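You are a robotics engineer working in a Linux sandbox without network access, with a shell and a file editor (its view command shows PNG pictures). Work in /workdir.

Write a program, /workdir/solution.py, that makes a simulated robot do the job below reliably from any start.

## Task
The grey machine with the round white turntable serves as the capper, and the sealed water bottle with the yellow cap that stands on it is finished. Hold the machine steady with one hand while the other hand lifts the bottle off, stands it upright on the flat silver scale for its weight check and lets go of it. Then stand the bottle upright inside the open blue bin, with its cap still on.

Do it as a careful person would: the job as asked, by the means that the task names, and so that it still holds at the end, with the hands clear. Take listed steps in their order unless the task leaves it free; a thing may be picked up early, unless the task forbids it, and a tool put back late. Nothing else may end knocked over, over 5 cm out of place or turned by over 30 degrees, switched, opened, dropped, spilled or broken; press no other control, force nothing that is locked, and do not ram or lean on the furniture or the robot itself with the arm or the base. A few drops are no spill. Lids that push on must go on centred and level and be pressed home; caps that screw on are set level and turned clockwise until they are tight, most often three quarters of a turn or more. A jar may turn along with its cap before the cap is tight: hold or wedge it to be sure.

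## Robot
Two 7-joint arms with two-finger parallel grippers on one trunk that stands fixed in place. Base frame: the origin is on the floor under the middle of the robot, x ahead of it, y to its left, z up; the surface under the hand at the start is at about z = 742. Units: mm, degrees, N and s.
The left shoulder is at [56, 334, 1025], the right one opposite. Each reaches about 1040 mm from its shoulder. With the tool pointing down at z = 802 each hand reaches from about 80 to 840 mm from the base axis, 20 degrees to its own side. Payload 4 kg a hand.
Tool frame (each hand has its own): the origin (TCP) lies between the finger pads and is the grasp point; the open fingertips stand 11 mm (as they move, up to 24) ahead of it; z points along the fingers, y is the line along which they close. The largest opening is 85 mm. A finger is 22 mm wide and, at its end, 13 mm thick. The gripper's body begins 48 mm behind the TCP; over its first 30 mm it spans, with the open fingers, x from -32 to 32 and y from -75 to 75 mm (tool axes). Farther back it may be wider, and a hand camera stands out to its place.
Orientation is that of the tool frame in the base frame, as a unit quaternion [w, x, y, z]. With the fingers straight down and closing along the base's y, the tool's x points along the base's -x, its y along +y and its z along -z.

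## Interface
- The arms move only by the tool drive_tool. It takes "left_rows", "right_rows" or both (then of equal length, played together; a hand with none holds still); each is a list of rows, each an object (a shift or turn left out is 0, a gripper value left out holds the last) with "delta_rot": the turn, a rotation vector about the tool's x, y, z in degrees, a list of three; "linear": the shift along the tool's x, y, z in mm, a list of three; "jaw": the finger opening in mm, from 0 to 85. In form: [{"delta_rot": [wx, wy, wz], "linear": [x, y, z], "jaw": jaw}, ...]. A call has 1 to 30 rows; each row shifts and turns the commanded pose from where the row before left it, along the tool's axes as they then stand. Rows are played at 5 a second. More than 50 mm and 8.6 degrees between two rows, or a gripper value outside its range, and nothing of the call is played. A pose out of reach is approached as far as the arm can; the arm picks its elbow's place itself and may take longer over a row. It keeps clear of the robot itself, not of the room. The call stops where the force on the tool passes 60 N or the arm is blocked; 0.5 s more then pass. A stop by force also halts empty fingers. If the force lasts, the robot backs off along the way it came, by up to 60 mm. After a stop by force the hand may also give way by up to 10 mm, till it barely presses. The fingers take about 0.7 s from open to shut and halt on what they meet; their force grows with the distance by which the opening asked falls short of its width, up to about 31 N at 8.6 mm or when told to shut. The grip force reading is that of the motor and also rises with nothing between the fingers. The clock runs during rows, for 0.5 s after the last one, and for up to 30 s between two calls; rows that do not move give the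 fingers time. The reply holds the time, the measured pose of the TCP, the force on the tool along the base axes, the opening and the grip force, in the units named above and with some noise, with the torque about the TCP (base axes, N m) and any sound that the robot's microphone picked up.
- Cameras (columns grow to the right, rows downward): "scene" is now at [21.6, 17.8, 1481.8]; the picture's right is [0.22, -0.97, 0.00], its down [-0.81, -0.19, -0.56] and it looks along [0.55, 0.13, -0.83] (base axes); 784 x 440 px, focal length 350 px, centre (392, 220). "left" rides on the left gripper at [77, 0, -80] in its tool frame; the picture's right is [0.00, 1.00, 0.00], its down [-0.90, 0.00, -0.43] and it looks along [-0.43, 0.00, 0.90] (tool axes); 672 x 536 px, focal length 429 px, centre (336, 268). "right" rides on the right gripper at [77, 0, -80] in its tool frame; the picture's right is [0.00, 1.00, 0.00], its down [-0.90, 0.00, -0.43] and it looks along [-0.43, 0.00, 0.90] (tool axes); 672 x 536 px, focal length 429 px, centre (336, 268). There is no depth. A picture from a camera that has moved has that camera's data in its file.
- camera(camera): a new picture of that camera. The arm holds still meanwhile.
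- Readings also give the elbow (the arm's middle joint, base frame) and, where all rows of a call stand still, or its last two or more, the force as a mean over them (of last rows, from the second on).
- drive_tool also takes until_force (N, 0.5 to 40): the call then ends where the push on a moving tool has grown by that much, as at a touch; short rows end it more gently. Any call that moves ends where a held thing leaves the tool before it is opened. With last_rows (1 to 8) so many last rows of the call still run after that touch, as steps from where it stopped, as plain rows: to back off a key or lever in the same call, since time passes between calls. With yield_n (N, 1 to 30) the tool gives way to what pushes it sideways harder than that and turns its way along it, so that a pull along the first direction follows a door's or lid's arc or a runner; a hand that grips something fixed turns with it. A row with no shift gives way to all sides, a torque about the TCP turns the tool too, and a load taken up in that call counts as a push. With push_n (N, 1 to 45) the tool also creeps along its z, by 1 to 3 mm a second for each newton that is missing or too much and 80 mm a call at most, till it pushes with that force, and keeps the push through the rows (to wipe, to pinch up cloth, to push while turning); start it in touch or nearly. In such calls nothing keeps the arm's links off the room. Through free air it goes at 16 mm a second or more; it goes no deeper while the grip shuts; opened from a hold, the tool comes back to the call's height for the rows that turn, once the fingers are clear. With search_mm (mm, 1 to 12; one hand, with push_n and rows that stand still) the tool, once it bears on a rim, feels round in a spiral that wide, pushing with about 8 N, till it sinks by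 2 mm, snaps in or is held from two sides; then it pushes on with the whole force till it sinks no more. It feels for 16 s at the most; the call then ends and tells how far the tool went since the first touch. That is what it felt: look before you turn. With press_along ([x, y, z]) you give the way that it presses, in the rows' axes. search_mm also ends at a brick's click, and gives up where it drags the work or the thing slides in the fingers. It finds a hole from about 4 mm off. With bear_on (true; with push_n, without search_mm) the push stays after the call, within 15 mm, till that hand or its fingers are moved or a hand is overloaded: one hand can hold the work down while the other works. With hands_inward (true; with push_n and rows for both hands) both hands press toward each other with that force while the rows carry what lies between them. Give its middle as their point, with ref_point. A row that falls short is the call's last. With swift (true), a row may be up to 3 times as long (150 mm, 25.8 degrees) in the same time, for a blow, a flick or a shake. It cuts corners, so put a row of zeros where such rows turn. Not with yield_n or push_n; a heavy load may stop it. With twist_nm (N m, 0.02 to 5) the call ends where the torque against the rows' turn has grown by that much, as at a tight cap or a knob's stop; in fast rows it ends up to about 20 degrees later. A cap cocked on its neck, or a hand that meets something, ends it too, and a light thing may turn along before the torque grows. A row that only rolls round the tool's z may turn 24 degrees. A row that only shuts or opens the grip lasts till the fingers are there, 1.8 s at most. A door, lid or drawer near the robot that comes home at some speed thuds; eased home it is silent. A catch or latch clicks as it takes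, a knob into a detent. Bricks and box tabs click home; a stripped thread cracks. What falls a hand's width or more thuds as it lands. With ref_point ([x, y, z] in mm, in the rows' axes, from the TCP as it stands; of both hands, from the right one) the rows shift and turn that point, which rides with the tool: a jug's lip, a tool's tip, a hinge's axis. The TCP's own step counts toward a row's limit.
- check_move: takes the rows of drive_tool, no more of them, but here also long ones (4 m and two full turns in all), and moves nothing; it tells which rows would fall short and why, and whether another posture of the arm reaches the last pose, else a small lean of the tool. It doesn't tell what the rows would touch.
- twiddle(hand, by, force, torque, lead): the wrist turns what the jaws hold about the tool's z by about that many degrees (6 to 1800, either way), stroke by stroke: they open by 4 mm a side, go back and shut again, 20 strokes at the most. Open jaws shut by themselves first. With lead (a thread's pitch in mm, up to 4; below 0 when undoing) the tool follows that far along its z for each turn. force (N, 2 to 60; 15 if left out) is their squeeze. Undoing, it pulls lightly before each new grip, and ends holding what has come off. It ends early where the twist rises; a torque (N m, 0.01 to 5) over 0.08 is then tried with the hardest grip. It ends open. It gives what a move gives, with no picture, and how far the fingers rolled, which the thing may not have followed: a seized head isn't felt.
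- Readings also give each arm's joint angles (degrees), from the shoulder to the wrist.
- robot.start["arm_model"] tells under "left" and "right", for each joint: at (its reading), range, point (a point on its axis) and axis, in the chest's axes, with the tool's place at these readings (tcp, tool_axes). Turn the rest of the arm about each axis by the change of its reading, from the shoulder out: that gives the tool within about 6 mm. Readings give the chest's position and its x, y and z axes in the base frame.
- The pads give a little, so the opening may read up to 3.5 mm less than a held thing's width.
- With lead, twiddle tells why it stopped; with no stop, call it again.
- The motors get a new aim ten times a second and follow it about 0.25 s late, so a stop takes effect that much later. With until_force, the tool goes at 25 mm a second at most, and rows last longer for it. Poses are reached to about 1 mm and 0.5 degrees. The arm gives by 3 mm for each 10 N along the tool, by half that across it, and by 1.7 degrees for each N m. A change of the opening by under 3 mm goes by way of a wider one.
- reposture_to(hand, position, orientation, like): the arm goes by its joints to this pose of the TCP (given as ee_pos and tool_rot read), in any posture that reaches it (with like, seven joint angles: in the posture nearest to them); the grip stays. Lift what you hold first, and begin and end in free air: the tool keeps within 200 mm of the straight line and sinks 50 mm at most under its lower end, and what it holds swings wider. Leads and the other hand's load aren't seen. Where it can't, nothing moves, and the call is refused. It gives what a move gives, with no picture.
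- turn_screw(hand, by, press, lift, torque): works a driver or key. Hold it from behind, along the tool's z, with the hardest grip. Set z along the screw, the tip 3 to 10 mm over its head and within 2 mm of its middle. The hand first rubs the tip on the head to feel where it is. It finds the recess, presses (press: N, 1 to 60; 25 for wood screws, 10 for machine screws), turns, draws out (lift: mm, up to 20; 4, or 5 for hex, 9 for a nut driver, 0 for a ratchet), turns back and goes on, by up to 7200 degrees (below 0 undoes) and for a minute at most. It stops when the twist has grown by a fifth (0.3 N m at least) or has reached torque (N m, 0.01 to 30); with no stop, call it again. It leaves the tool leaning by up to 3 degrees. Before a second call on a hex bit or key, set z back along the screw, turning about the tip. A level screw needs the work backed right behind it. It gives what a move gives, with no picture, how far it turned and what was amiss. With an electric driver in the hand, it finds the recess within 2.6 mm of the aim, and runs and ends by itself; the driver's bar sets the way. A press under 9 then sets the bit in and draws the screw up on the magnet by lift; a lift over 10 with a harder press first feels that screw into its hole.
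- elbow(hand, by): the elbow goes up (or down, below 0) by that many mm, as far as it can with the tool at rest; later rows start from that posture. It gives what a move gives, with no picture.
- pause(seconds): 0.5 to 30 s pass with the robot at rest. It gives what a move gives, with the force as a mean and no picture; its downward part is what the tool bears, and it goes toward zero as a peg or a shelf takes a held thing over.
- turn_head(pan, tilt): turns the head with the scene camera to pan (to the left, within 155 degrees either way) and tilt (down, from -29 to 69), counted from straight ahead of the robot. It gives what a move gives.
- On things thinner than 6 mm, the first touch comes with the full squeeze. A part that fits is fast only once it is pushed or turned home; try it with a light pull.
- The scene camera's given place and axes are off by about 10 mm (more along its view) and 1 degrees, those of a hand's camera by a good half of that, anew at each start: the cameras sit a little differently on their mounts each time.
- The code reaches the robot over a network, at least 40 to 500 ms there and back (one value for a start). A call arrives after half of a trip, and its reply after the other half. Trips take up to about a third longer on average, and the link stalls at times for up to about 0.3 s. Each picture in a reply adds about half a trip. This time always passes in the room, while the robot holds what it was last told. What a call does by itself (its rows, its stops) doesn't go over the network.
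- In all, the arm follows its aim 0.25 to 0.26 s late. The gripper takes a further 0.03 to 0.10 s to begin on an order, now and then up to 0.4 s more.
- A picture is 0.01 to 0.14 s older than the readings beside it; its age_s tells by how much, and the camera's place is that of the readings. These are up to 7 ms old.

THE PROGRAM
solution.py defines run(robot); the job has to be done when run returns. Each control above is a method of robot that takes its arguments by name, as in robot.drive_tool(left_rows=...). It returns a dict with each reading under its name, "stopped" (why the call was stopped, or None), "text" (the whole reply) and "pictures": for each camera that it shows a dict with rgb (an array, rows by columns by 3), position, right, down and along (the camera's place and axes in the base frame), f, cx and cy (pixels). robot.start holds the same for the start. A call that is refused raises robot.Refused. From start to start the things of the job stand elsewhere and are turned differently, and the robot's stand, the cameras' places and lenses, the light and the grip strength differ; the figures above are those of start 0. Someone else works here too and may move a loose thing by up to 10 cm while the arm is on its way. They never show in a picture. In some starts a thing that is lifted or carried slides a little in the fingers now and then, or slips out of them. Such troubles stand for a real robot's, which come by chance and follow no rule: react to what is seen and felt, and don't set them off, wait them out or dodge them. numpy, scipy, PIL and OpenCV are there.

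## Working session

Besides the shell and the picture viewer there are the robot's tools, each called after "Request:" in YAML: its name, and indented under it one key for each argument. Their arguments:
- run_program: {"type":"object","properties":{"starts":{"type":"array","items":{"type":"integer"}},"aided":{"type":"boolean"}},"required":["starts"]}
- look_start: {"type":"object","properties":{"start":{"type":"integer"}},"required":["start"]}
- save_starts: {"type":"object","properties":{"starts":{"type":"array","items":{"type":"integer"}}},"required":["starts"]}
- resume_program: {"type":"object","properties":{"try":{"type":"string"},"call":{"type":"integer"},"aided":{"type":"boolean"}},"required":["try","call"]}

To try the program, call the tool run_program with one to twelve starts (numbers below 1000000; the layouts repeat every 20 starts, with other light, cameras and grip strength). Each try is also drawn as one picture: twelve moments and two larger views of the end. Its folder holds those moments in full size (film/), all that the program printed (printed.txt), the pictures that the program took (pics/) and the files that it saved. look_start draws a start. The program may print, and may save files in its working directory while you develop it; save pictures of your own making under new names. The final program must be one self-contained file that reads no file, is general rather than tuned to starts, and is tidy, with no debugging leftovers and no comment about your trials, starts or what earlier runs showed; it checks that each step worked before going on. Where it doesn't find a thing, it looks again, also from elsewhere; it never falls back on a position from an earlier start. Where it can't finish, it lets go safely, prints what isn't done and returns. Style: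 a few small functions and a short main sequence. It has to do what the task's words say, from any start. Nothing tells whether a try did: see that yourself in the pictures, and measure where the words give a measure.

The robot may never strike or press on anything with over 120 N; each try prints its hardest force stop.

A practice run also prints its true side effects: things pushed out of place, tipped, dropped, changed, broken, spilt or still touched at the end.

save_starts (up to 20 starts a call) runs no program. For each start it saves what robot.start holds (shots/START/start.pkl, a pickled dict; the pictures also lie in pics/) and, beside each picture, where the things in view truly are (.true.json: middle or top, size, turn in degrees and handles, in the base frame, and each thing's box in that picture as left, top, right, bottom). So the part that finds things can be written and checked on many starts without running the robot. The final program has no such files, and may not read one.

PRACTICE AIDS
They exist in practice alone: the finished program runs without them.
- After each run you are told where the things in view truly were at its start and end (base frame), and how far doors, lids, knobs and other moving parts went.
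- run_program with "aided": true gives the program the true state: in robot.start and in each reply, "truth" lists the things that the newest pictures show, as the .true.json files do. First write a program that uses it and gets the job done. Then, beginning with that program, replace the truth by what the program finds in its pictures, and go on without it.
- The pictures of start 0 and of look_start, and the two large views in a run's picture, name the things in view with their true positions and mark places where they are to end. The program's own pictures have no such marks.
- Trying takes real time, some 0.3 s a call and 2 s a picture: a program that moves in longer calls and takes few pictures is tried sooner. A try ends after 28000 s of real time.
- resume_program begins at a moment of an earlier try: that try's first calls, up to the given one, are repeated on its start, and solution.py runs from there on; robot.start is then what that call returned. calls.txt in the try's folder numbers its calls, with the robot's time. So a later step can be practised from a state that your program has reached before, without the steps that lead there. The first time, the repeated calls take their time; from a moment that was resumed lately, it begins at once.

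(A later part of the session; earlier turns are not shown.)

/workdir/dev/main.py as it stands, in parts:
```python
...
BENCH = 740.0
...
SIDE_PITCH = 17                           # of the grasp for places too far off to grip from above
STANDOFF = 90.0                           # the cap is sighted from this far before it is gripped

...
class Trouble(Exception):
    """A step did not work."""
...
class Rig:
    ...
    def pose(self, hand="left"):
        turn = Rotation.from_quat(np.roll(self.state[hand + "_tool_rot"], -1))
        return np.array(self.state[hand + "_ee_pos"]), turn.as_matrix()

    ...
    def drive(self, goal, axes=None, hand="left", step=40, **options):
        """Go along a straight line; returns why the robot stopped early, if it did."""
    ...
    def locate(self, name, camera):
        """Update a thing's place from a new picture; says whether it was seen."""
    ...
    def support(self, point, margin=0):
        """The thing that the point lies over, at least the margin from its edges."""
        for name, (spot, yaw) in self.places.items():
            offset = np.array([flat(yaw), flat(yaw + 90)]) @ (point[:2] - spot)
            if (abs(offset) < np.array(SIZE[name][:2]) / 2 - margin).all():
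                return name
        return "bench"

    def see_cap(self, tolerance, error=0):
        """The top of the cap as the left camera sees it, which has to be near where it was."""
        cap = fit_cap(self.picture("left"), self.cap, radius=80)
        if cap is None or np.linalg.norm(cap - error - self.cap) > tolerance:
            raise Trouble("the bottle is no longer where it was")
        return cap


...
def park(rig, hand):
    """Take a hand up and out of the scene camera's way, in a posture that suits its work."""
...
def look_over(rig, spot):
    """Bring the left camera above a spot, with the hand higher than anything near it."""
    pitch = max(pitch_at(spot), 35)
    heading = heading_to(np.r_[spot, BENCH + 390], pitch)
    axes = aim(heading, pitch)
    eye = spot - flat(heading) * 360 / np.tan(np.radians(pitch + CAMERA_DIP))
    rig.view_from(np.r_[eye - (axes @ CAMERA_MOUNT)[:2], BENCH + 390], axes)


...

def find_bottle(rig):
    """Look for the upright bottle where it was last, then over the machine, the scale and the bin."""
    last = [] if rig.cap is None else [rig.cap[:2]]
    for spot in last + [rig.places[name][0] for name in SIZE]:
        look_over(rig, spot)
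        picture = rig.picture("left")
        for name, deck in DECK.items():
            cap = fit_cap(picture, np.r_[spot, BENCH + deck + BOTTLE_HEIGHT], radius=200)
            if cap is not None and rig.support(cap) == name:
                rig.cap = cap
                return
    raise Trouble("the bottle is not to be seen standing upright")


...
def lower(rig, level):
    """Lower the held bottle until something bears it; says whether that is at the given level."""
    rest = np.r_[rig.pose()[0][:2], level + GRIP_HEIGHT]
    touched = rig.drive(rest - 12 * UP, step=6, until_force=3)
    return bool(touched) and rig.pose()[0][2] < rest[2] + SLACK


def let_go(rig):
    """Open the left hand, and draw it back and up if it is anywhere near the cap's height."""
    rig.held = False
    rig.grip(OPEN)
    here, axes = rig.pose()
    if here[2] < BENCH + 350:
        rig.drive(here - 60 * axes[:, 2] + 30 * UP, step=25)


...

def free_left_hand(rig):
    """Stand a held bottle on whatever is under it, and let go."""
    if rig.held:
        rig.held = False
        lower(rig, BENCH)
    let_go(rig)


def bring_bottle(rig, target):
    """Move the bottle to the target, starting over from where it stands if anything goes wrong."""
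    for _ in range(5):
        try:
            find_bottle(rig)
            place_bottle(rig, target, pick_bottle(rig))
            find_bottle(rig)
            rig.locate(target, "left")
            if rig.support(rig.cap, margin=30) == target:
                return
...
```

```bash
cd /workdir && python3 - <<'E'
import pickle,numpy as np
L=pickle.load(open('runs/013_start409/log.pkl','rb'))
for i,(n,k,r) in enumerate(L[:80]):
    if 'left_rows' in k and len(k['left_rows'])>0 and 'jaw' not in k['left_rows'][0]:
        t=r['text']; j=t.find('head pan'); 
        print(i,np.round(r['left_ee_pos']),np.round(r['left_joint angles']),np.round(r['left_elbow']),r['stopped'],t[j:].split('\n',1)[-1][:200] if '\n' in t[j:] else '')
print([ (j['range']) for j in L[0][2]['arm_model']['left']['joints']] if 'joints' in L[0][2]['arm_model']['left'] else L[0][2]['arm_model']['left'].keys())
E
cat dev/kin.py
```

```text
6 [ 653.  103. 1133.] [20. 40. -3. 33.  2. 95. -1.] [ 318.  244. 1350.] None 
15 [ 709.  -12. 1130.] [25. 26. -4. 82.  5. 17. -4.] [ 227.  258. 1403.] None 
17 [ 837.  -28. 1028.] [-10.  80. -80.  43.  14.  41.  68.] [ 464.  416. 1102.] None 
19 [ 795.  -68. 1025.] [ 18.  47. -18.  84. -13. -24.  24.] [ 354.  241. 1312.] None 
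22 [ 816.  -81. 1012.] [ 19.  51. -17.  79. -14. -23.  24.] [ 370.  228. 1291.] None 
24 [ 854. -101. 1002.] [ 21.  56. -15.  68. -15. -18.  25.] [ 388.  209. 1256.] None 
28 [ 860. -103. 1028.] [ 20.  56. -17.  67. -12. -20.  25.] [ 389.  215. 1258.] None 
33 [ 809.  -74. 1072.] [ 18.  46. -18.  81. -12. -23.  23.] [ 350.  242. 1317.] None 
34 [ 700.  -14. 1129.] [ 38.  25.  15.  85. -24.  17.  20.] [ 204.  222. 1407.] None 
36 [ 850.  -40. 1026.] [ -4.  73. -49.  37. -27.  46.  84.] [ 458.  362. 1156.] None 
38 [ 809.  -80. 1027.] [  1.  62. -59.  79. -36. -35.  78.] [ 426.  327. 1225.] None 
41 [ 827.  -89. 1014.] [  3.  65. -58.  74. -35. -33.  78.] [ 437.  318. 1210.] None 
43 [ 866. -110.  999.] [  7.  69. -55.  63. -38. -27.  83.] [ 449.  287. 1182.] None 
47 [ 870. -111. 1027.] [  7.  69. -57.  63. -32. -28.  79.] [ 447.  288. 1184.] None 
49 [ 658.  123. 1037.] [-26.  50. -70. 124. -27. -58.  59.] [ 344.  480. 1300.] None 
51 [659. 124. 958.] [-22.  62. -63. 126. -15. -68.  56.] [ 402.  477. 1230.] stopped in row 16 (left hand): the force on the tool changed by as much as was asked; the commanded pose now lies on the row's line, as far along as the tool got stopped in row 16 (left hand): the force on the tool changed by as much as was asked; the commanded pose now lies on the row's line, as far along as the tool got
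53 [ 605.  141. 1007.] [-27.  52. -70. 135. -23. -68.  54.] [ 350.  484. 1290.] None 
54 [ 678.  117. 1124.] [   6.   52.  -71.   27. -121. -104.  165.] [ 385.  300. 1288.] None 
62 [ 684.  117. 1120.] [   8.   53.  -71.   24. -120. -104.  167.] [ 389.  298. 1281.] None 
64 [ 672.  127. 1080.] [  -1.   66. -116.   42.  -87. -112.  175.] [ 442.  351. 1203.] None 
65 [ 671.  128. 1078.] [  -2.   66. -114.   42.  -88. -112.  175.] [ 442.  357. 1201.] None 
67 [ 670.  130. 1084.] [  -2.   65. -114.   41.  -89. -112.  175.] [ 439.  354. 1207.] None 
68 [ 685.  116. 1120.] [   9.   59. -102.   23.  -89. -112.  165.] [ 414.  289. 1247.] None 
70 [ 673.  128. 1082.] [  -1.   66. -116.   41.  -85. -113.  175.] [ 442.  350. 1198.] None 
71 [ 673.  129. 1080.] [  -0.   67. -119.   42.  -83. -114.  175.] [ 447.  346. 1196.] None 
73 [ 672.  130. 1085.] [  -0.   67. -119.   41.  -83. -114.  175.] [ 445.  346. 1197.] None 
74 [ 684.  118. 1120.] [   8.   60. -107.   26.  -85. -113.  163.] [ 421.  297. 1240.] None 
76 [ 675.  129. 1080.] [  -0.   67. -119.   41.  -83. -114.  175.] [ 445.  348. 1195.] None 
77 [ 674.  130. 1078.] [  -1.   67. -119.   42.  -84. -114.  175.] [ 444.  352. 1194.] None 
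79 [ 674.  130. 1081.] [  -0.   67. -119.   41.  -84. -114.  175.] [ 446.  346. 1194.] None 
dict_keys(['at', 'range', 'point', 'axis', 'slides', 'tcp', 'tool_axes'])
import pickle,numpy as np
from scipy.spatial.transform import Rotation as Rot
from scipy.optimize import least_squares
d=pickle.load(open('/workdir/shots/0/start.pkl','rb'))
CH=np.array([0,0,1025.])
def fk(h,q,full=False):
    m=d['arm_model'][h]; R=np.eye(3); t=np.zeros(3); pts=[]
    for a,p,q0,qi in zip(m['axis'],m['point'],m['at'],q):
        p=np.array(p); a=np.array(a); a=a/np.linalg.norm(a)
        pts.append(R@p+t+CH)
        Ri=Rot.from_rotvec(a*np.radians(qi-q0)).as_matrix()
        t=t+R@(p-Ri@p); R=R@Ri
    P=R@np.array(m['tcp'])+t+CH; M=R@np.array(m['tool_axes']).T
    return (P,M,pts) if full else (P,M)
def ori(az,pitch,cam_up=True):
    a,p=np.radians([az,pitch])
    z=np.array([np.cos(a)*np.cos(p),np.sin(a)*np.cos(p),-np.sin(p)])
    y=np.array([np.sin(a),-np.cos(a),0])*(1 if cam_up else -1)
    return np.c_[np.cross(y,z),y,z]
def ik(h,P,M,q0,w=0.02):
    rg=np.array(d['arm_model'][h]['range'])
    q0=np.clip(q0,rg[:,0]+3,rg[:,1]-3)
    def f(q):
        p,m=fk(h,q)
        return np.r_[p-P,Rot.from_matrix(m@M.T).as_rotvec()*300,w*(q-q0)]
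    r=least_squares(f,q0,bounds=(rg[:,0]+2,rg[:,1]-2))
    return r.x,np.linalg.norm(r.fun[:6])
if __name__=='__main__':
    np.set_printoptions(precision=0,suppress=True,linewidth=150)
    print(fk('left',d['left_joint angles']))
    q0=np.array([0,40,-30,70,10,30,-20.])
    for b in [(810,-100),(860,-200),(860,-100)]:
        for az in (-30,-45,-60):
            for pitch,z in ((0,900),(15,900),(25,990)):
                q,e=ik('left',np.array([*b,z]),ori(az,pitch),q0)
                print(b,az,pitch,q,round(e,1),fk('left',q,1)[2][3])
    print('scale')
    for b in [(603,30),(653,30),(653,130)]:
        for az in (-30,):
            for pitch,z in ((15,860),(90,960),(90,1040),(90,1120),(70,960),(70,1120)):
                q,e=ik('left',np.array([*b,z]),ori(az,pitch),q0)
                print(b,az,pitch,z,q,round(e,1),fk('left',q,1)[2][3])
    print('bin')
    for b in [(300,393),(383,469),(328,56),(298,208)]:
        for az in (-30,):
            for pitch,z in ((90,950),(90,1110),(70,950),(70,1110),(60,950),(60,1110)):
                q,e=ik('left',np.array([*b,z]),ori(az,pitch),np.array([0,10,-30,90,10,80,-20.]))
                print(b,az,pitch,z,q,round(e,1),fk('left',q,1)[2][3])
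```

```bash
cd /workdir && python3 - <<'E'
import pickle,numpy as np,glob
for f in sorted(glob.glob('runs/01[0-3]_*/log.pkl')):
    L=pickle.load(open(f,'rb'))
    Q=np.array([r['left_joint angles'] for n,k,r in L[2:]])
    i=[j for j,(n,k,r) in enumerate(L) if 'left_rows' in k and 'until_force' in k]
    a=i[0] if i else 0
    print(f.split('/')[1][4:].ljust(12),'max|j3,5,6,7|',np.abs(Q).max(0)[[2,4,5,6]].round().astype(int),'free',np.round(L[a+2][2]['left_joint angles']).astype(int),'over',np.round(L[a+3][2]['left_joint angles']).astype(int))
print(L[0][2]['arm_model']['left']['range'])
E
```

```text
start200     max|j3,5,6,7| [88 41 92 56] free [-38  35 -42 136  41 -46   7] over [  6  38 -36  43  24  92 -11]
start202     max|j3,5,6,7| [89 42 96 60] free [-27  34 -38 133  42 -46   3] over [ 14  42 -38  36  27  95 -10]
start204     max|j3,5,6,7| [83 18 98 66] free [-12  34 -39 136  14 -52  17] over [ 27  43 -13  28  10  97  -3]
start205     max|j3,5,6,7| [83 30 96 64] free [-37  43 -55 131  30 -38  21] over [ 20  41 -16  34  12  94  -4]
start207     max|j3,5,6,7| [82 17 96 66] free [ -7  31 -30 136  17 -53  10] over [ 24  41 -14  34  10  94  -3]
start43      max|j3,5,6,7| [82 34 91 63] free [-45  40 -54 135  34 -40  17] over [ 10  36 -24  44  16  90  -7]
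start308     max|j3,5,6,7| [ 79  20 100  68] free [ -2  30 -25 137  -7 -58  14] over [ 21  44  15  26 -11  98   3]
start309     max|j3,5,6,7| [ 87  24 102  63] free [  4  28 -17 137  -4 -57  10] over [ 20  46  11  21 -10 101   2]
start310     max|j3,5,6,7| [82 34 91 64] free [-46  41 -54 136  34 -40  17] over [ 10  36 -24  45  16  90  -7]
start311     max|j3,5,6,7| [83 34 90 63] free [-44  40 -54 137  34 -42  18] over [ 11  35 -26  46  16  90  -8]
start312     max|j3,5,6,7| [ 80  17 110  68] free [  6  30 -22 134  -6 -56  13] over [ 25  49  14  17 -12 103   2]
start313     max|j3,5,6,7| [84 34 93 63] free [-37  40 -51 133  34 -40  15] over [ 17  38 -20  39  14  92  -5]
start314     max|j3,5,6,7| [82 20 99 66] free [-12  33 -37 135  13 -51  16] over [ 25  44 -13  27  10  97  -3]
start315     max|j3,5,6,7| [84 28 90 61] free [-49  44 -60 137  28 -38  25] over [ 11  35 -20  45  13  90  -5]
start1016    max|j3,5,6,7| [84 20 97 65] free [-13  34 -39 136  14 -52  17] over [ 25  43 -13  30  10  96  -3]
start2017    max|j3,5,6,7| [84 33 94 63] free [-36  41 -52 132  33 -39  17] over [ 19  40 -20  36  14  93  -5]
start3018    max|j3,5,6,7| [85 35 95 63] free [-34  40 -49 132  35 -40  14] over [ 18  40 -20  37  14  93  -5]
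start314159  max|j3,5,6,7| [84 34 95 63] free [-37  41 -52 132  34 -39  16] over [ 18  40 -22  37  15  93  -6]
start4019    max|j3,5,6,7| [84 31 93 62] free [-37  41 -53 133  31 -40  19] over [ 17  39 -21  39  14  92  -6]
start48213   max|j3,5,6,7| [89 41 96 58] free [-28  35 -37 133  41 -47   4] over [ 13  42 -37  36  27  95 -10]
start5001    max|j3,5,6,7| [ 77  27 111  72] free [  3  34 -32 131 -10 -56  21] over [ 29  52  18  11 -16 104   2]
start6003    max|j3,5,6,7| [89 44 93 55] free [-35  34 -38 137  44 -48   4] over [  4  38 -43  46  28  91 -13]
start7006    max|j3,5,6,7| [83 20 98 65] free [-12  33 -38 136  14 -51  15] over [ 25  42 -15  32  11  94  -4]
start777001  max|j3,5,6,7| [ 75  29 106  72] free [  2  34 -32 130  -9 -54  21] over [ 28  54  18   6 -17 106   1]
start90577   max|j3,5,6,7| [85 33 92 62] free [-37  40 -52 134  33 -40  17] over [ 16  38 -23  40  16  92  -6]
start999983  max|j3,5,6,7| [83 38 92 62] free [-41  37 -48 136  38 -44  12] over [  8  37 -32  44  20  91  -9]
start401     max|j3,5,6,7| [76 32 97 71] free [  0  34 -35 132 -10 -56  23] over [ 33  45  24  28 -18  96   5]
start402     max|j3,5,6,7| [85 38 91 62] free [-3  2  1 87 -5 80 24] over [-3  2  1 87 -5 80 24]
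start404     max|j3,5,6,7| [88 26 97 62] free [ -6  31 -29 136  18 -53   9] over [ 25  42 -13  32  10  95  -3]
start405     max|j3,5,6,7| [88 64 98 61] free [ -8  30 -26 136  18 -53   7] over [ 20  43 -15  29  11  96  -3]
start407     max|j3,5,6,7| [83 20 97 64] free [-16  33 -42 136  13 -50  18] over [ 25  43 -14  30  10  96  -3]
start408     max|j3,5,6,7| [84 20 98 64] free [  0  30 -24 137  -7 -59  14] over [ 22  44  15  27 -12  98   4]
start409     max|j3,5,6,7| [119 121 114 176] free [-27  52 -70 135 -23 -68  54] over [   6   52  -71   27 -121 -104  165]
start411     max|j3,5,6,7| [90 44 95 55] free [-33  30 -35 136  44 -48  -1] over [  3  40 -48  44  33  93 -14]
start414     max|j3,5,6,7| [85 21 97 65] free [ -7  32 -30 136  16 -54  11] over [ 25  43 -14  28  11  97  -3]
[[-175.0, 175.0], [-126.0, 126.0], [-175.0, 175.0], [2.0, 145.0], [-175.0, 175.0], [-117.0, 117.0], [-175.0, 175.0]]
```

```bash
cd /workdir && python3 - <<'E'
s=open('dev/main.py').read()
def rep(a,b,n=1):
    global s
    assert s.count(a)==n,(a,s.count(a)); s=s.replace(a,b)
rep('''STANDOFF = 90.0 ''','''HIGH = BENCH + 390                        # an empty hand passes over everything at this height
STANDOFF = 90.0 ''')
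rep('np.r_[spot, BENCH + 390]','np.r_[spot, HIGH]')
rep('[:2], BENCH + 390], axes)','[:2], HIGH], axes)')
rep('here[2] < BENCH + 350','here[2] < HIGH - 30')
rep('''    """Stand a held bottle on whatever is under it, and let go."""''','''    """Stand a held bottle on whatever is under it, let go, and take the hand up."""''')
rep('''        lower(rig, BENCH)
    let_go(rig)
''','''        lower(rig, BENCH)
    let_go(rig)
    rig.drive(np.r_[rig.pose()[0][:2], HIGH])


def check_standing(rig, target):
    """See that the bottle has stayed upright where it was put, and that this is well within the target."""
    look_over(rig, rig.cap[:2])
    cap = rig.see_cap(tolerance=30)
    rig.locate(target, "left")
    if rig.support(cap, margin=30) != target:
        raise Trouble(f"the bottle does not stand well within the {target}")
''')
rep('''            find_bottle(rig)
            rig.locate(target, "left")
            if rig.support(rig.cap, margin=30) == target:
                return
            raise Trouble(f"the bottle does not stand well on the {target}")
''','''            check_standing(rig, target)
            return
''')
rep('''            free_left_hand(rig)
    raise Trouble("five''','''            free_left_hand(rig)
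            park(rig, "left")
    raise Trouble("five''')
open('dev/main.py','w').write(s)
E
cat dev/main.py dev/fault.py dev/wrap.py > solution.py; python3 -c "import solution"
grep -h "force() " runs/01[0-3]_*/out.txt | awk '{print $NF}' | paste - - | awk '{print $1-$2}' | sort -n | awk '{a[NR]=$1} END{print NR,a[1],a[2],a[3],a[4],a[int(NR/2)],a[NR]}'; grep -h "force('right" runs/01[0-3]_*/out.txt | awk '{print $NF}' | sort -n | sed -n '1p;2p;$p'
```

```text
71 2.6 2.6 2.7 2.9 4.2 6.6
8.2
8.6
11.3
```

Request:
run_program:
  starts: [409,405,407,402]
  aided: true

```text
start 409: the program ran to its end; ended at 154 s after 88 calls; force stops 0; side effects: none; picture: runs/014_start409/film.png
truly, at the start (base frame, mm): turntable scanner middle [873.0, -100.0, 874.0], turned 180.0 degrees; water bottle middle [860.0, -100.0, 906.0], turned 180.0 degrees; bench scale pan top [653.0, 130.0, 758.0], turned -90.0 degrees; parts bin top [383.0, 469.0, 744.0], turned -86.0 degrees; lead sleeve middle [545.0, -617.0, 745.0], turned -177.0 degrees; data lead middle [536.0, -519.0, 744.0]; bench scale tare button middle [549.0, 75.0, 759.0], slid to -0.0 (shut 0.0, open 2.0); pad of test slips middle [615.0, 360.0, 744.0], turned -88.0 degrees; red lead middle [584.0, -620.0, 745.0]; nut bin middle [383.0, 469.0, 802.0], turned -86.0 degrees; bench scale middle [635.0, 130.0, 749.0], turned -90.0 degrees; data lead plug middle [606.0, -655.0, 745.0], turned -179.0 degrees; power lead middle [557.0, -480.0, 745.0]; power lead plug middle [622.0, -632.0, 745.0], turned 157.0 degrees; gauge plunger middle [875.0, 275.0, 1063.0], slid to -0.0 (shut 0.0, open 85.0); batch slip middle [620.0, 510.0, 740.0]
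truly, at the end (base frame, mm): turntable scanner middle [873.0, -100.0, 874.0], turned 180.0 degrees; water bottle middle [389.0, 467.0, 850.0], turned -132.0 degrees; bench scale pan top [653.0, 130.0, 758.0], turned -90.0 degrees; parts bin top [383.0, 469.0, 744.0], turned -86.0 degrees; lid middle [389.0, 467.0, 954.0], turned -132.0 degrees; data lead middle [536.0, -519.0, 744.0]; power lead middle [557.0, -480.0, 745.0]; nut bin middle [383.0, 469.0, 802.0], turned -86.0 degrees; lead sleeve middle [545.0, -617.0, 745.0], turned -177.0 degrees; red lead middle [584.0, -620.0, 745.0]; flat plug middle [578.0, -325.0, 745.0], turned -124.0 degrees; power lead plug middle [622.0, -632.0, 745.0], turned 157.0 degrees; barrel plug middle [633.0, -343.0, 745.0], turned -138.0 degrees; data lead plug middle [606.0, -655.0, 745.0], turned -179.0 degrees; rubber stamp middle [580.0, 640.0, 779.0], turned -90.0 degrees; batch slip middle [620.0, 510.0, 740.0]
truly, parts that move: bench scale tare button slides from 0 (shut) to 2 (open) mm: -0 at the start, -0 to -0 on the way, -0 at the end; gauge plunger slides from 0 (shut) to 85 (open) mm: -0 at the start, -0 to -0 on the way, -0 at the end; scanner run key slides from 0 (shut) to 2 (open) mm: -0 at the start, -0 to -0 on the way, -0 at the end; scanner platter turns from 0 (shut) to 360 (open) degrees: -0 at the start, -0.2 to -0 on the way, -0.2 at the end; lens flap turns from 0 (shut) to 120 (open) degrees: 0 at the start, 0 to 1 on the way, 1 at the end; gauge zero key slides from 0 (shut) to 2 (open) mm: -0 at the start, -0 to -0 on the way, -0 at the end; gauge power key slides from 0 (shut) to 2 (open) mm: -0 at the start, -0 to -0 on the way, -0 at the end
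scenario drop_platter
FAULT drop
On the way to the scale: the bottle slipped out of the fingers.
Done: the bottle was weighed and stands in the bin.

start 405: the program ran to its end; ended at 160 s after 87 calls; force stops 0; side effects: none; picture: runs/014_start405/film.png
truly, at the start (base frame, mm): turntable scanner middle [823.0, -150.0, 874.0], turned 180.0 degrees; water bottle middle [810.0, -150.0, 906.0], turned 180.0 degrees; bench scale pan top [603.0, 80.0, 758.0], turned -90.0 degrees; parts bin top [384.0, 124.0, 744.0], turned -1.0 degrees; lid middle [810.0, -150.0, 1009.0], turned 180.0 degrees; bench sponge middle [550.0, -120.0, 756.0]; nut bin middle [384.0, 124.0, 802.0], turned -1.0 degrees; flat plug middle [528.0, -375.0, 745.0], turned -124.0 degrees; barrel plug middle [583.0, -393.0, 745.0], turned -138.0 degrees; scanner run key middle [697.0, -64.0, 791.0], slid to -0.0 (shut 0.0, open 2.0); bench scale tare button middle [499.0, 25.0, 759.0], slid to -0.0 (shut 0.0, open 2.0); gauge plunger middle [825.0, 225.0, 1063.0], slid to -0.0 (shut 0.0, open 85.0); bench scale middle [585.0, 80.0, 749.0], turned -90.0 degrees; scanner platter middle [810.0, -150.0, 796.0], turned to -0.0 degrees (shut 0.0, open 360.0); pad of test slips middle [565.0, 310.0, 744.0], turned -88.0 degrees; power lead middle [507.0, -530.0, 745.0]
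truly, at the end (base frame, mm): turntable scanner middle [823.0, -150.0, 874.0], turned 180.0 degrees; water bottle middle [398.0, 124.0, 850.0], turned 170.0 degrees; bench scale pan top [603.0, 80.0, 758.0], turned -90.0 degrees; parts bin top [384.0, 124.0, 744.0], turned -1.0 degrees; lid middle [398.0, 124.0, 954.0], turned 170.0 degrees; power lead middle [507.0, -530.0, 745.0]; data lead middle [485.0, -569.0, 744.0]; nut bin middle [384.0, 124.0, 802.0], turned -1.0 degrees; flat plug middle [528.0, -375.0, 745.0], turned -124.0 degrees; barrel plug middle [583.0, -393.0, 745.0], turned -138.0 degrees; bench scale tare button middle [499.0, 25.0, 759.0], slid to -0.0 (shut 0.0, open 2.0); red lead middle [534.0, -670.0, 745.0]; data lead plug middle [556.0, -705.0, 745.0], turned -179.0 degrees; bench scale middle [585.0, 80.0, 749.0], turned -90.0 degrees
truly, parts that move: scanner run key slides from 0 (shut) to 2 (open) mm: -0 at the start, -0 to -0 on the way, -0 at the end; bench scale tare button slides from 0 (shut) to 2 (open) mm: -0 at the start, -0 to -0 on the way, -0 at the end; gauge plunger slides from 0 (shut) to 85 (open) mm: -0 at the start, -0 to -0 on the way, -0 at the end; scanner platter turns from 0 (shut) to 360 (open) degrees: -0 at the start, -0.2 to -0 on the way, -0.2 at the end; lens flap turns from 0 (shut) to 120 (open) degrees: 0 at the start, 0 to 0.8 on the way, 0.8 at the end; gauge zero key slides from 0 (shut) to 2 (open) mm: -0 at the start, -0 to -0 on the way, -0 at the end; gauge power key slides from 0 (shut) to 2 (open) mm: -0 at the start, -0 to -0 on the way, -0 at the end
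scenario moved
FAULT cap1
On the way to the scale: the bottle is no longer where it was.
FAULT scale
FAULT cap2
On the way to the bin: the bottle is no longer where it was.
FAULT bin
Done: the bottle was weighed and stands in the bin.

start 407: the program ran to its end; ended at 183 s after 129 calls; force stops 0; side effects: bottle tipped; bottle was dropped, not set down; bottle/cap was dropped, not set down; picture: runs/014_start407/film.png
truly, at the start (base frame, mm): turntable scanner middle [823.0, -200.0, 874.0], turned 180.0 degrees; water bottle middle [810.0, -200.0, 906.0], turned 180.0 degrees; bench scale pan top [603.0, 30.0, 758.0], turned -90.0 degrees; parts bin top [298.0, 208.0, 744.0], turned -173.0 degrees; nut bin middle [298.0, 208.0, 802.0], turned -173.0 degrees; bench sponge middle [550.0, -170.0, 756.0]; bench scale tare button middle [499.0, -25.0, 759.0], slid to -0.0 (shut 0.0, open 2.0); gauge plunger middle [825.0, 175.0, 1063.0], slid to -0.0 (shut 0.0, open 85.0); bench scale middle [585.0, 30.0, 749.0], turned -90.0 degrees; pad of test slips middle [565.0, 260.0, 744.0], turned -88.0 degrees; lid middle [810.0, -200.0, 1009.0], turned 180.0 degrees; flat plug middle [528.0, -425.0, 745.0], turned -124.0 degrees; scanner run key middle [697.0, -114.0, 791.0], slid to -0.0 (shut 0.0, open 2.0); barrel plug middle [583.0, -443.0, 745.0], turned -138.0 degrees
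truly, at the end (base frame, mm): turntable scanner middle [823.0, -200.0, 874.0], turned 180.0 degrees; water bottle middle [305.0, 139.0, 843.0], turned -178.0 degrees; bench scale pan top [603.0, 30.0, 758.0], turned -90.0 degrees; lid middle [318.0, 74.0, 923.0], turned -178.0 degrees; flat plug middle [528.0, -425.0, 745.0], turned -124.0 degrees; nut bin middle [299.0, 203.0, 802.0], turned -173.0 degrees; pad of test slips middle [565.0, 260.0, 744.0], turned -88.0 degrees; barrel plug middle [583.0, -443.0, 745.0], turned -138.0 degrees; power lead middle [507.0, -580.0, 745.0]; gauge plunger middle [825.0, 175.0, 1063.0], slid to -0.0 (shut 0.0, open 85.0); batch slip middle [570.0, 410.0, 740.0]; data lead middle [485.0, -619.0, 744.0]; rubber stamp middle [530.0, 540.0, 779.0], turned -90.0 degrees
truly, parts that move: bench scale tare button slides from 0 (shut) to 2 (open) mm: -0 at the start, -0 to -0 on the way, -0 at the end; gauge plunger slides from 0 (shut) to 85 (open) mm: -0 at the start, -0 to -0 on the way, -0 at the end; scanner run key slides from 0 (shut) to 2 (open) mm: -0 at the start, -0 to -0 on the way, -0 at the end; lens flap turns from 0 (shut) to 120 (open) degrees: 0 at the start, 0 to 0.5 on the way, 0.5 at the end; gauge zero key slides from 0 (shut) to 2 (open) mm: -0 at the start, -0 to -0 on the way, -0 at the end; scanner platter turns from 0 (shut) to 360 (open) degrees: -0 at the start, -0 to -0 on the way, -0 at the end; gauge power key slides from 0 (shut) to 2 (open) mm: -0 at the start, -0 to -0 on the way, -0 at the end
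scenario drop_bin
FAULT drop
On the way to the bin: the bottle slipped out of the fingers.
On the way to the bin: the bottle is no longer where it was.
On the way to the bin: the bottle is no longer where it was.
On the way to the bin: the bottle is no longer where it was.
On the way to the bin: the bottle is no longer where it was.
Not done (five attempts failed): stand the bottle in the bin.

start 402: the program ran to its end; ended at 151 s after 84 calls; force stops 0; side effects: bottle tipped; bottle was dropped, not set down; bottle/cap was dropped, not set down; picture: runs/014_start402/film.png
truly, at the start (base frame, mm): turntable scanner middle [823.0, -150.0, 874.0], turned -180.0 degrees; water bottle middle [810.0, -150.0, 906.0], turned -180.0 degrees; bench scale pan top [603.0, 80.0, 758.0], turned -90.0 degrees; parts bin top [303.0, 353.0, 744.0], turned -178.0 degrees; lead sleeve middle [495.0, -667.0, 745.0], turned -177.0 degrees; data lead middle [486.0, -569.0, 744.0]; red lead middle [535.0, -670.0, 745.0]; power lead middle [507.0, -530.0, 745.0]; data lead plug middle [556.0, -705.0, 745.0], turned -179.0 degrees; power lead plug middle [573.0, -682.0, 745.0], turned 157.0 degrees; nut bin middle [303.0, 353.0, 802.0], turned -178.0 degrees; flat plug middle [529.0, -375.0, 745.0], turned -124.0 degrees; barrel plug middle [583.0, -393.0, 745.0], turned -138.0 degrees; part-peeled melon middle [634.0, -895.0, 794.0], turned 157.0 degrees; gauge plunger middle [825.0, 225.0, 1063.0], slid to -0.0 (shut 0.0, open 85.0); pad of test slips middle [565.0, 310.0, 744.0], turned -88.0 degrees
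truly, at the end (base frame, mm): turntable scanner middle [823.0, -150.0, 874.0], turned -180.0 degrees; water bottle middle [678.0, 120.0, 790.0], turned -178.0 degrees; bench scale pan top [603.0, 80.0, 758.0], turned -90.0 degrees; parts bin top [303.0, 353.0, 744.0], turned -178.0 degrees; scanner platter middle [810.0, -150.0, 796.0], turned to 0.0 degrees (shut 0.0, open 360.0); scanner run key middle [697.0, -64.0, 791.0], slid to -0.0 (shut 0.0, open 2.0); bench sponge middle [550.0, -120.0, 756.0]; barrel plug middle [583.0, -393.0, 745.0], turned -138.0 degrees; lens flap middle [919.0, -150.0, 944.0], turned to 1.4 degrees (shut 0.0, open 120.0); flat plug middle [529.0, -375.0, 745.0], turned -124.0 degrees; bench scale tare button middle [499.0, 25.0, 759.0], slid to -0.0 (shut 0.0, open 2.0); turntable scanner cord middle [910.0, 26.0, 752.0]; bench scale middle [585.0, 80.0, 749.0], turned -90.0 degrees; nut bin middle [303.0, 353.0, 802.0], turned -178.0 degrees; power lead middle [507.0, -530.0, 745.0]; turntable scanner plug middle [964.0, 55.0, 825.0], turned -90.0 degrees
truly, parts that move: gauge plunger slides from 0 (shut) to 85 (open) mm: -0 at the start, -0 to -0 on the way, -0 at the end; bench scale tare button slides from 0 (shut) to 2 (open) mm: -0 at the start, -0 to -0 on the way, -0 at the end; scanner run key slides from 0 (shut) to 2 (open) mm: -0 at the start, -0 to -0 on the way, -0 at the end; scanner platter turns from 0 (shut) to 360 (open) degrees: -0 at the start, -0 to -0 on the way, 0 at the end; lens flap turns from 0 (shut) to 120 (open) degrees: 0 at the start, 0 to 1.4 on the way, 1.4 at the end; gauge zero key slides from 0 (shut) to 2 (open) mm: -0 at the start, -0 to -0 on the way, -0 at the end
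scenario drop_midway
FAULT drop
On the way to the scale: the bottle slipped out of the fingers.
On the way to the scale: the bottle is not to be seen standing upright.
On the way to the scale: the bottle is not to be seen standing upright.
On the way to the scale: the bottle is not to be seen standing upright.
On the way to the scale: the bottle is not to be seen standing upright.
Not done (five attempts failed): stand the bottle on the scale; let go of the machine; stand the bottle in the bin.
```

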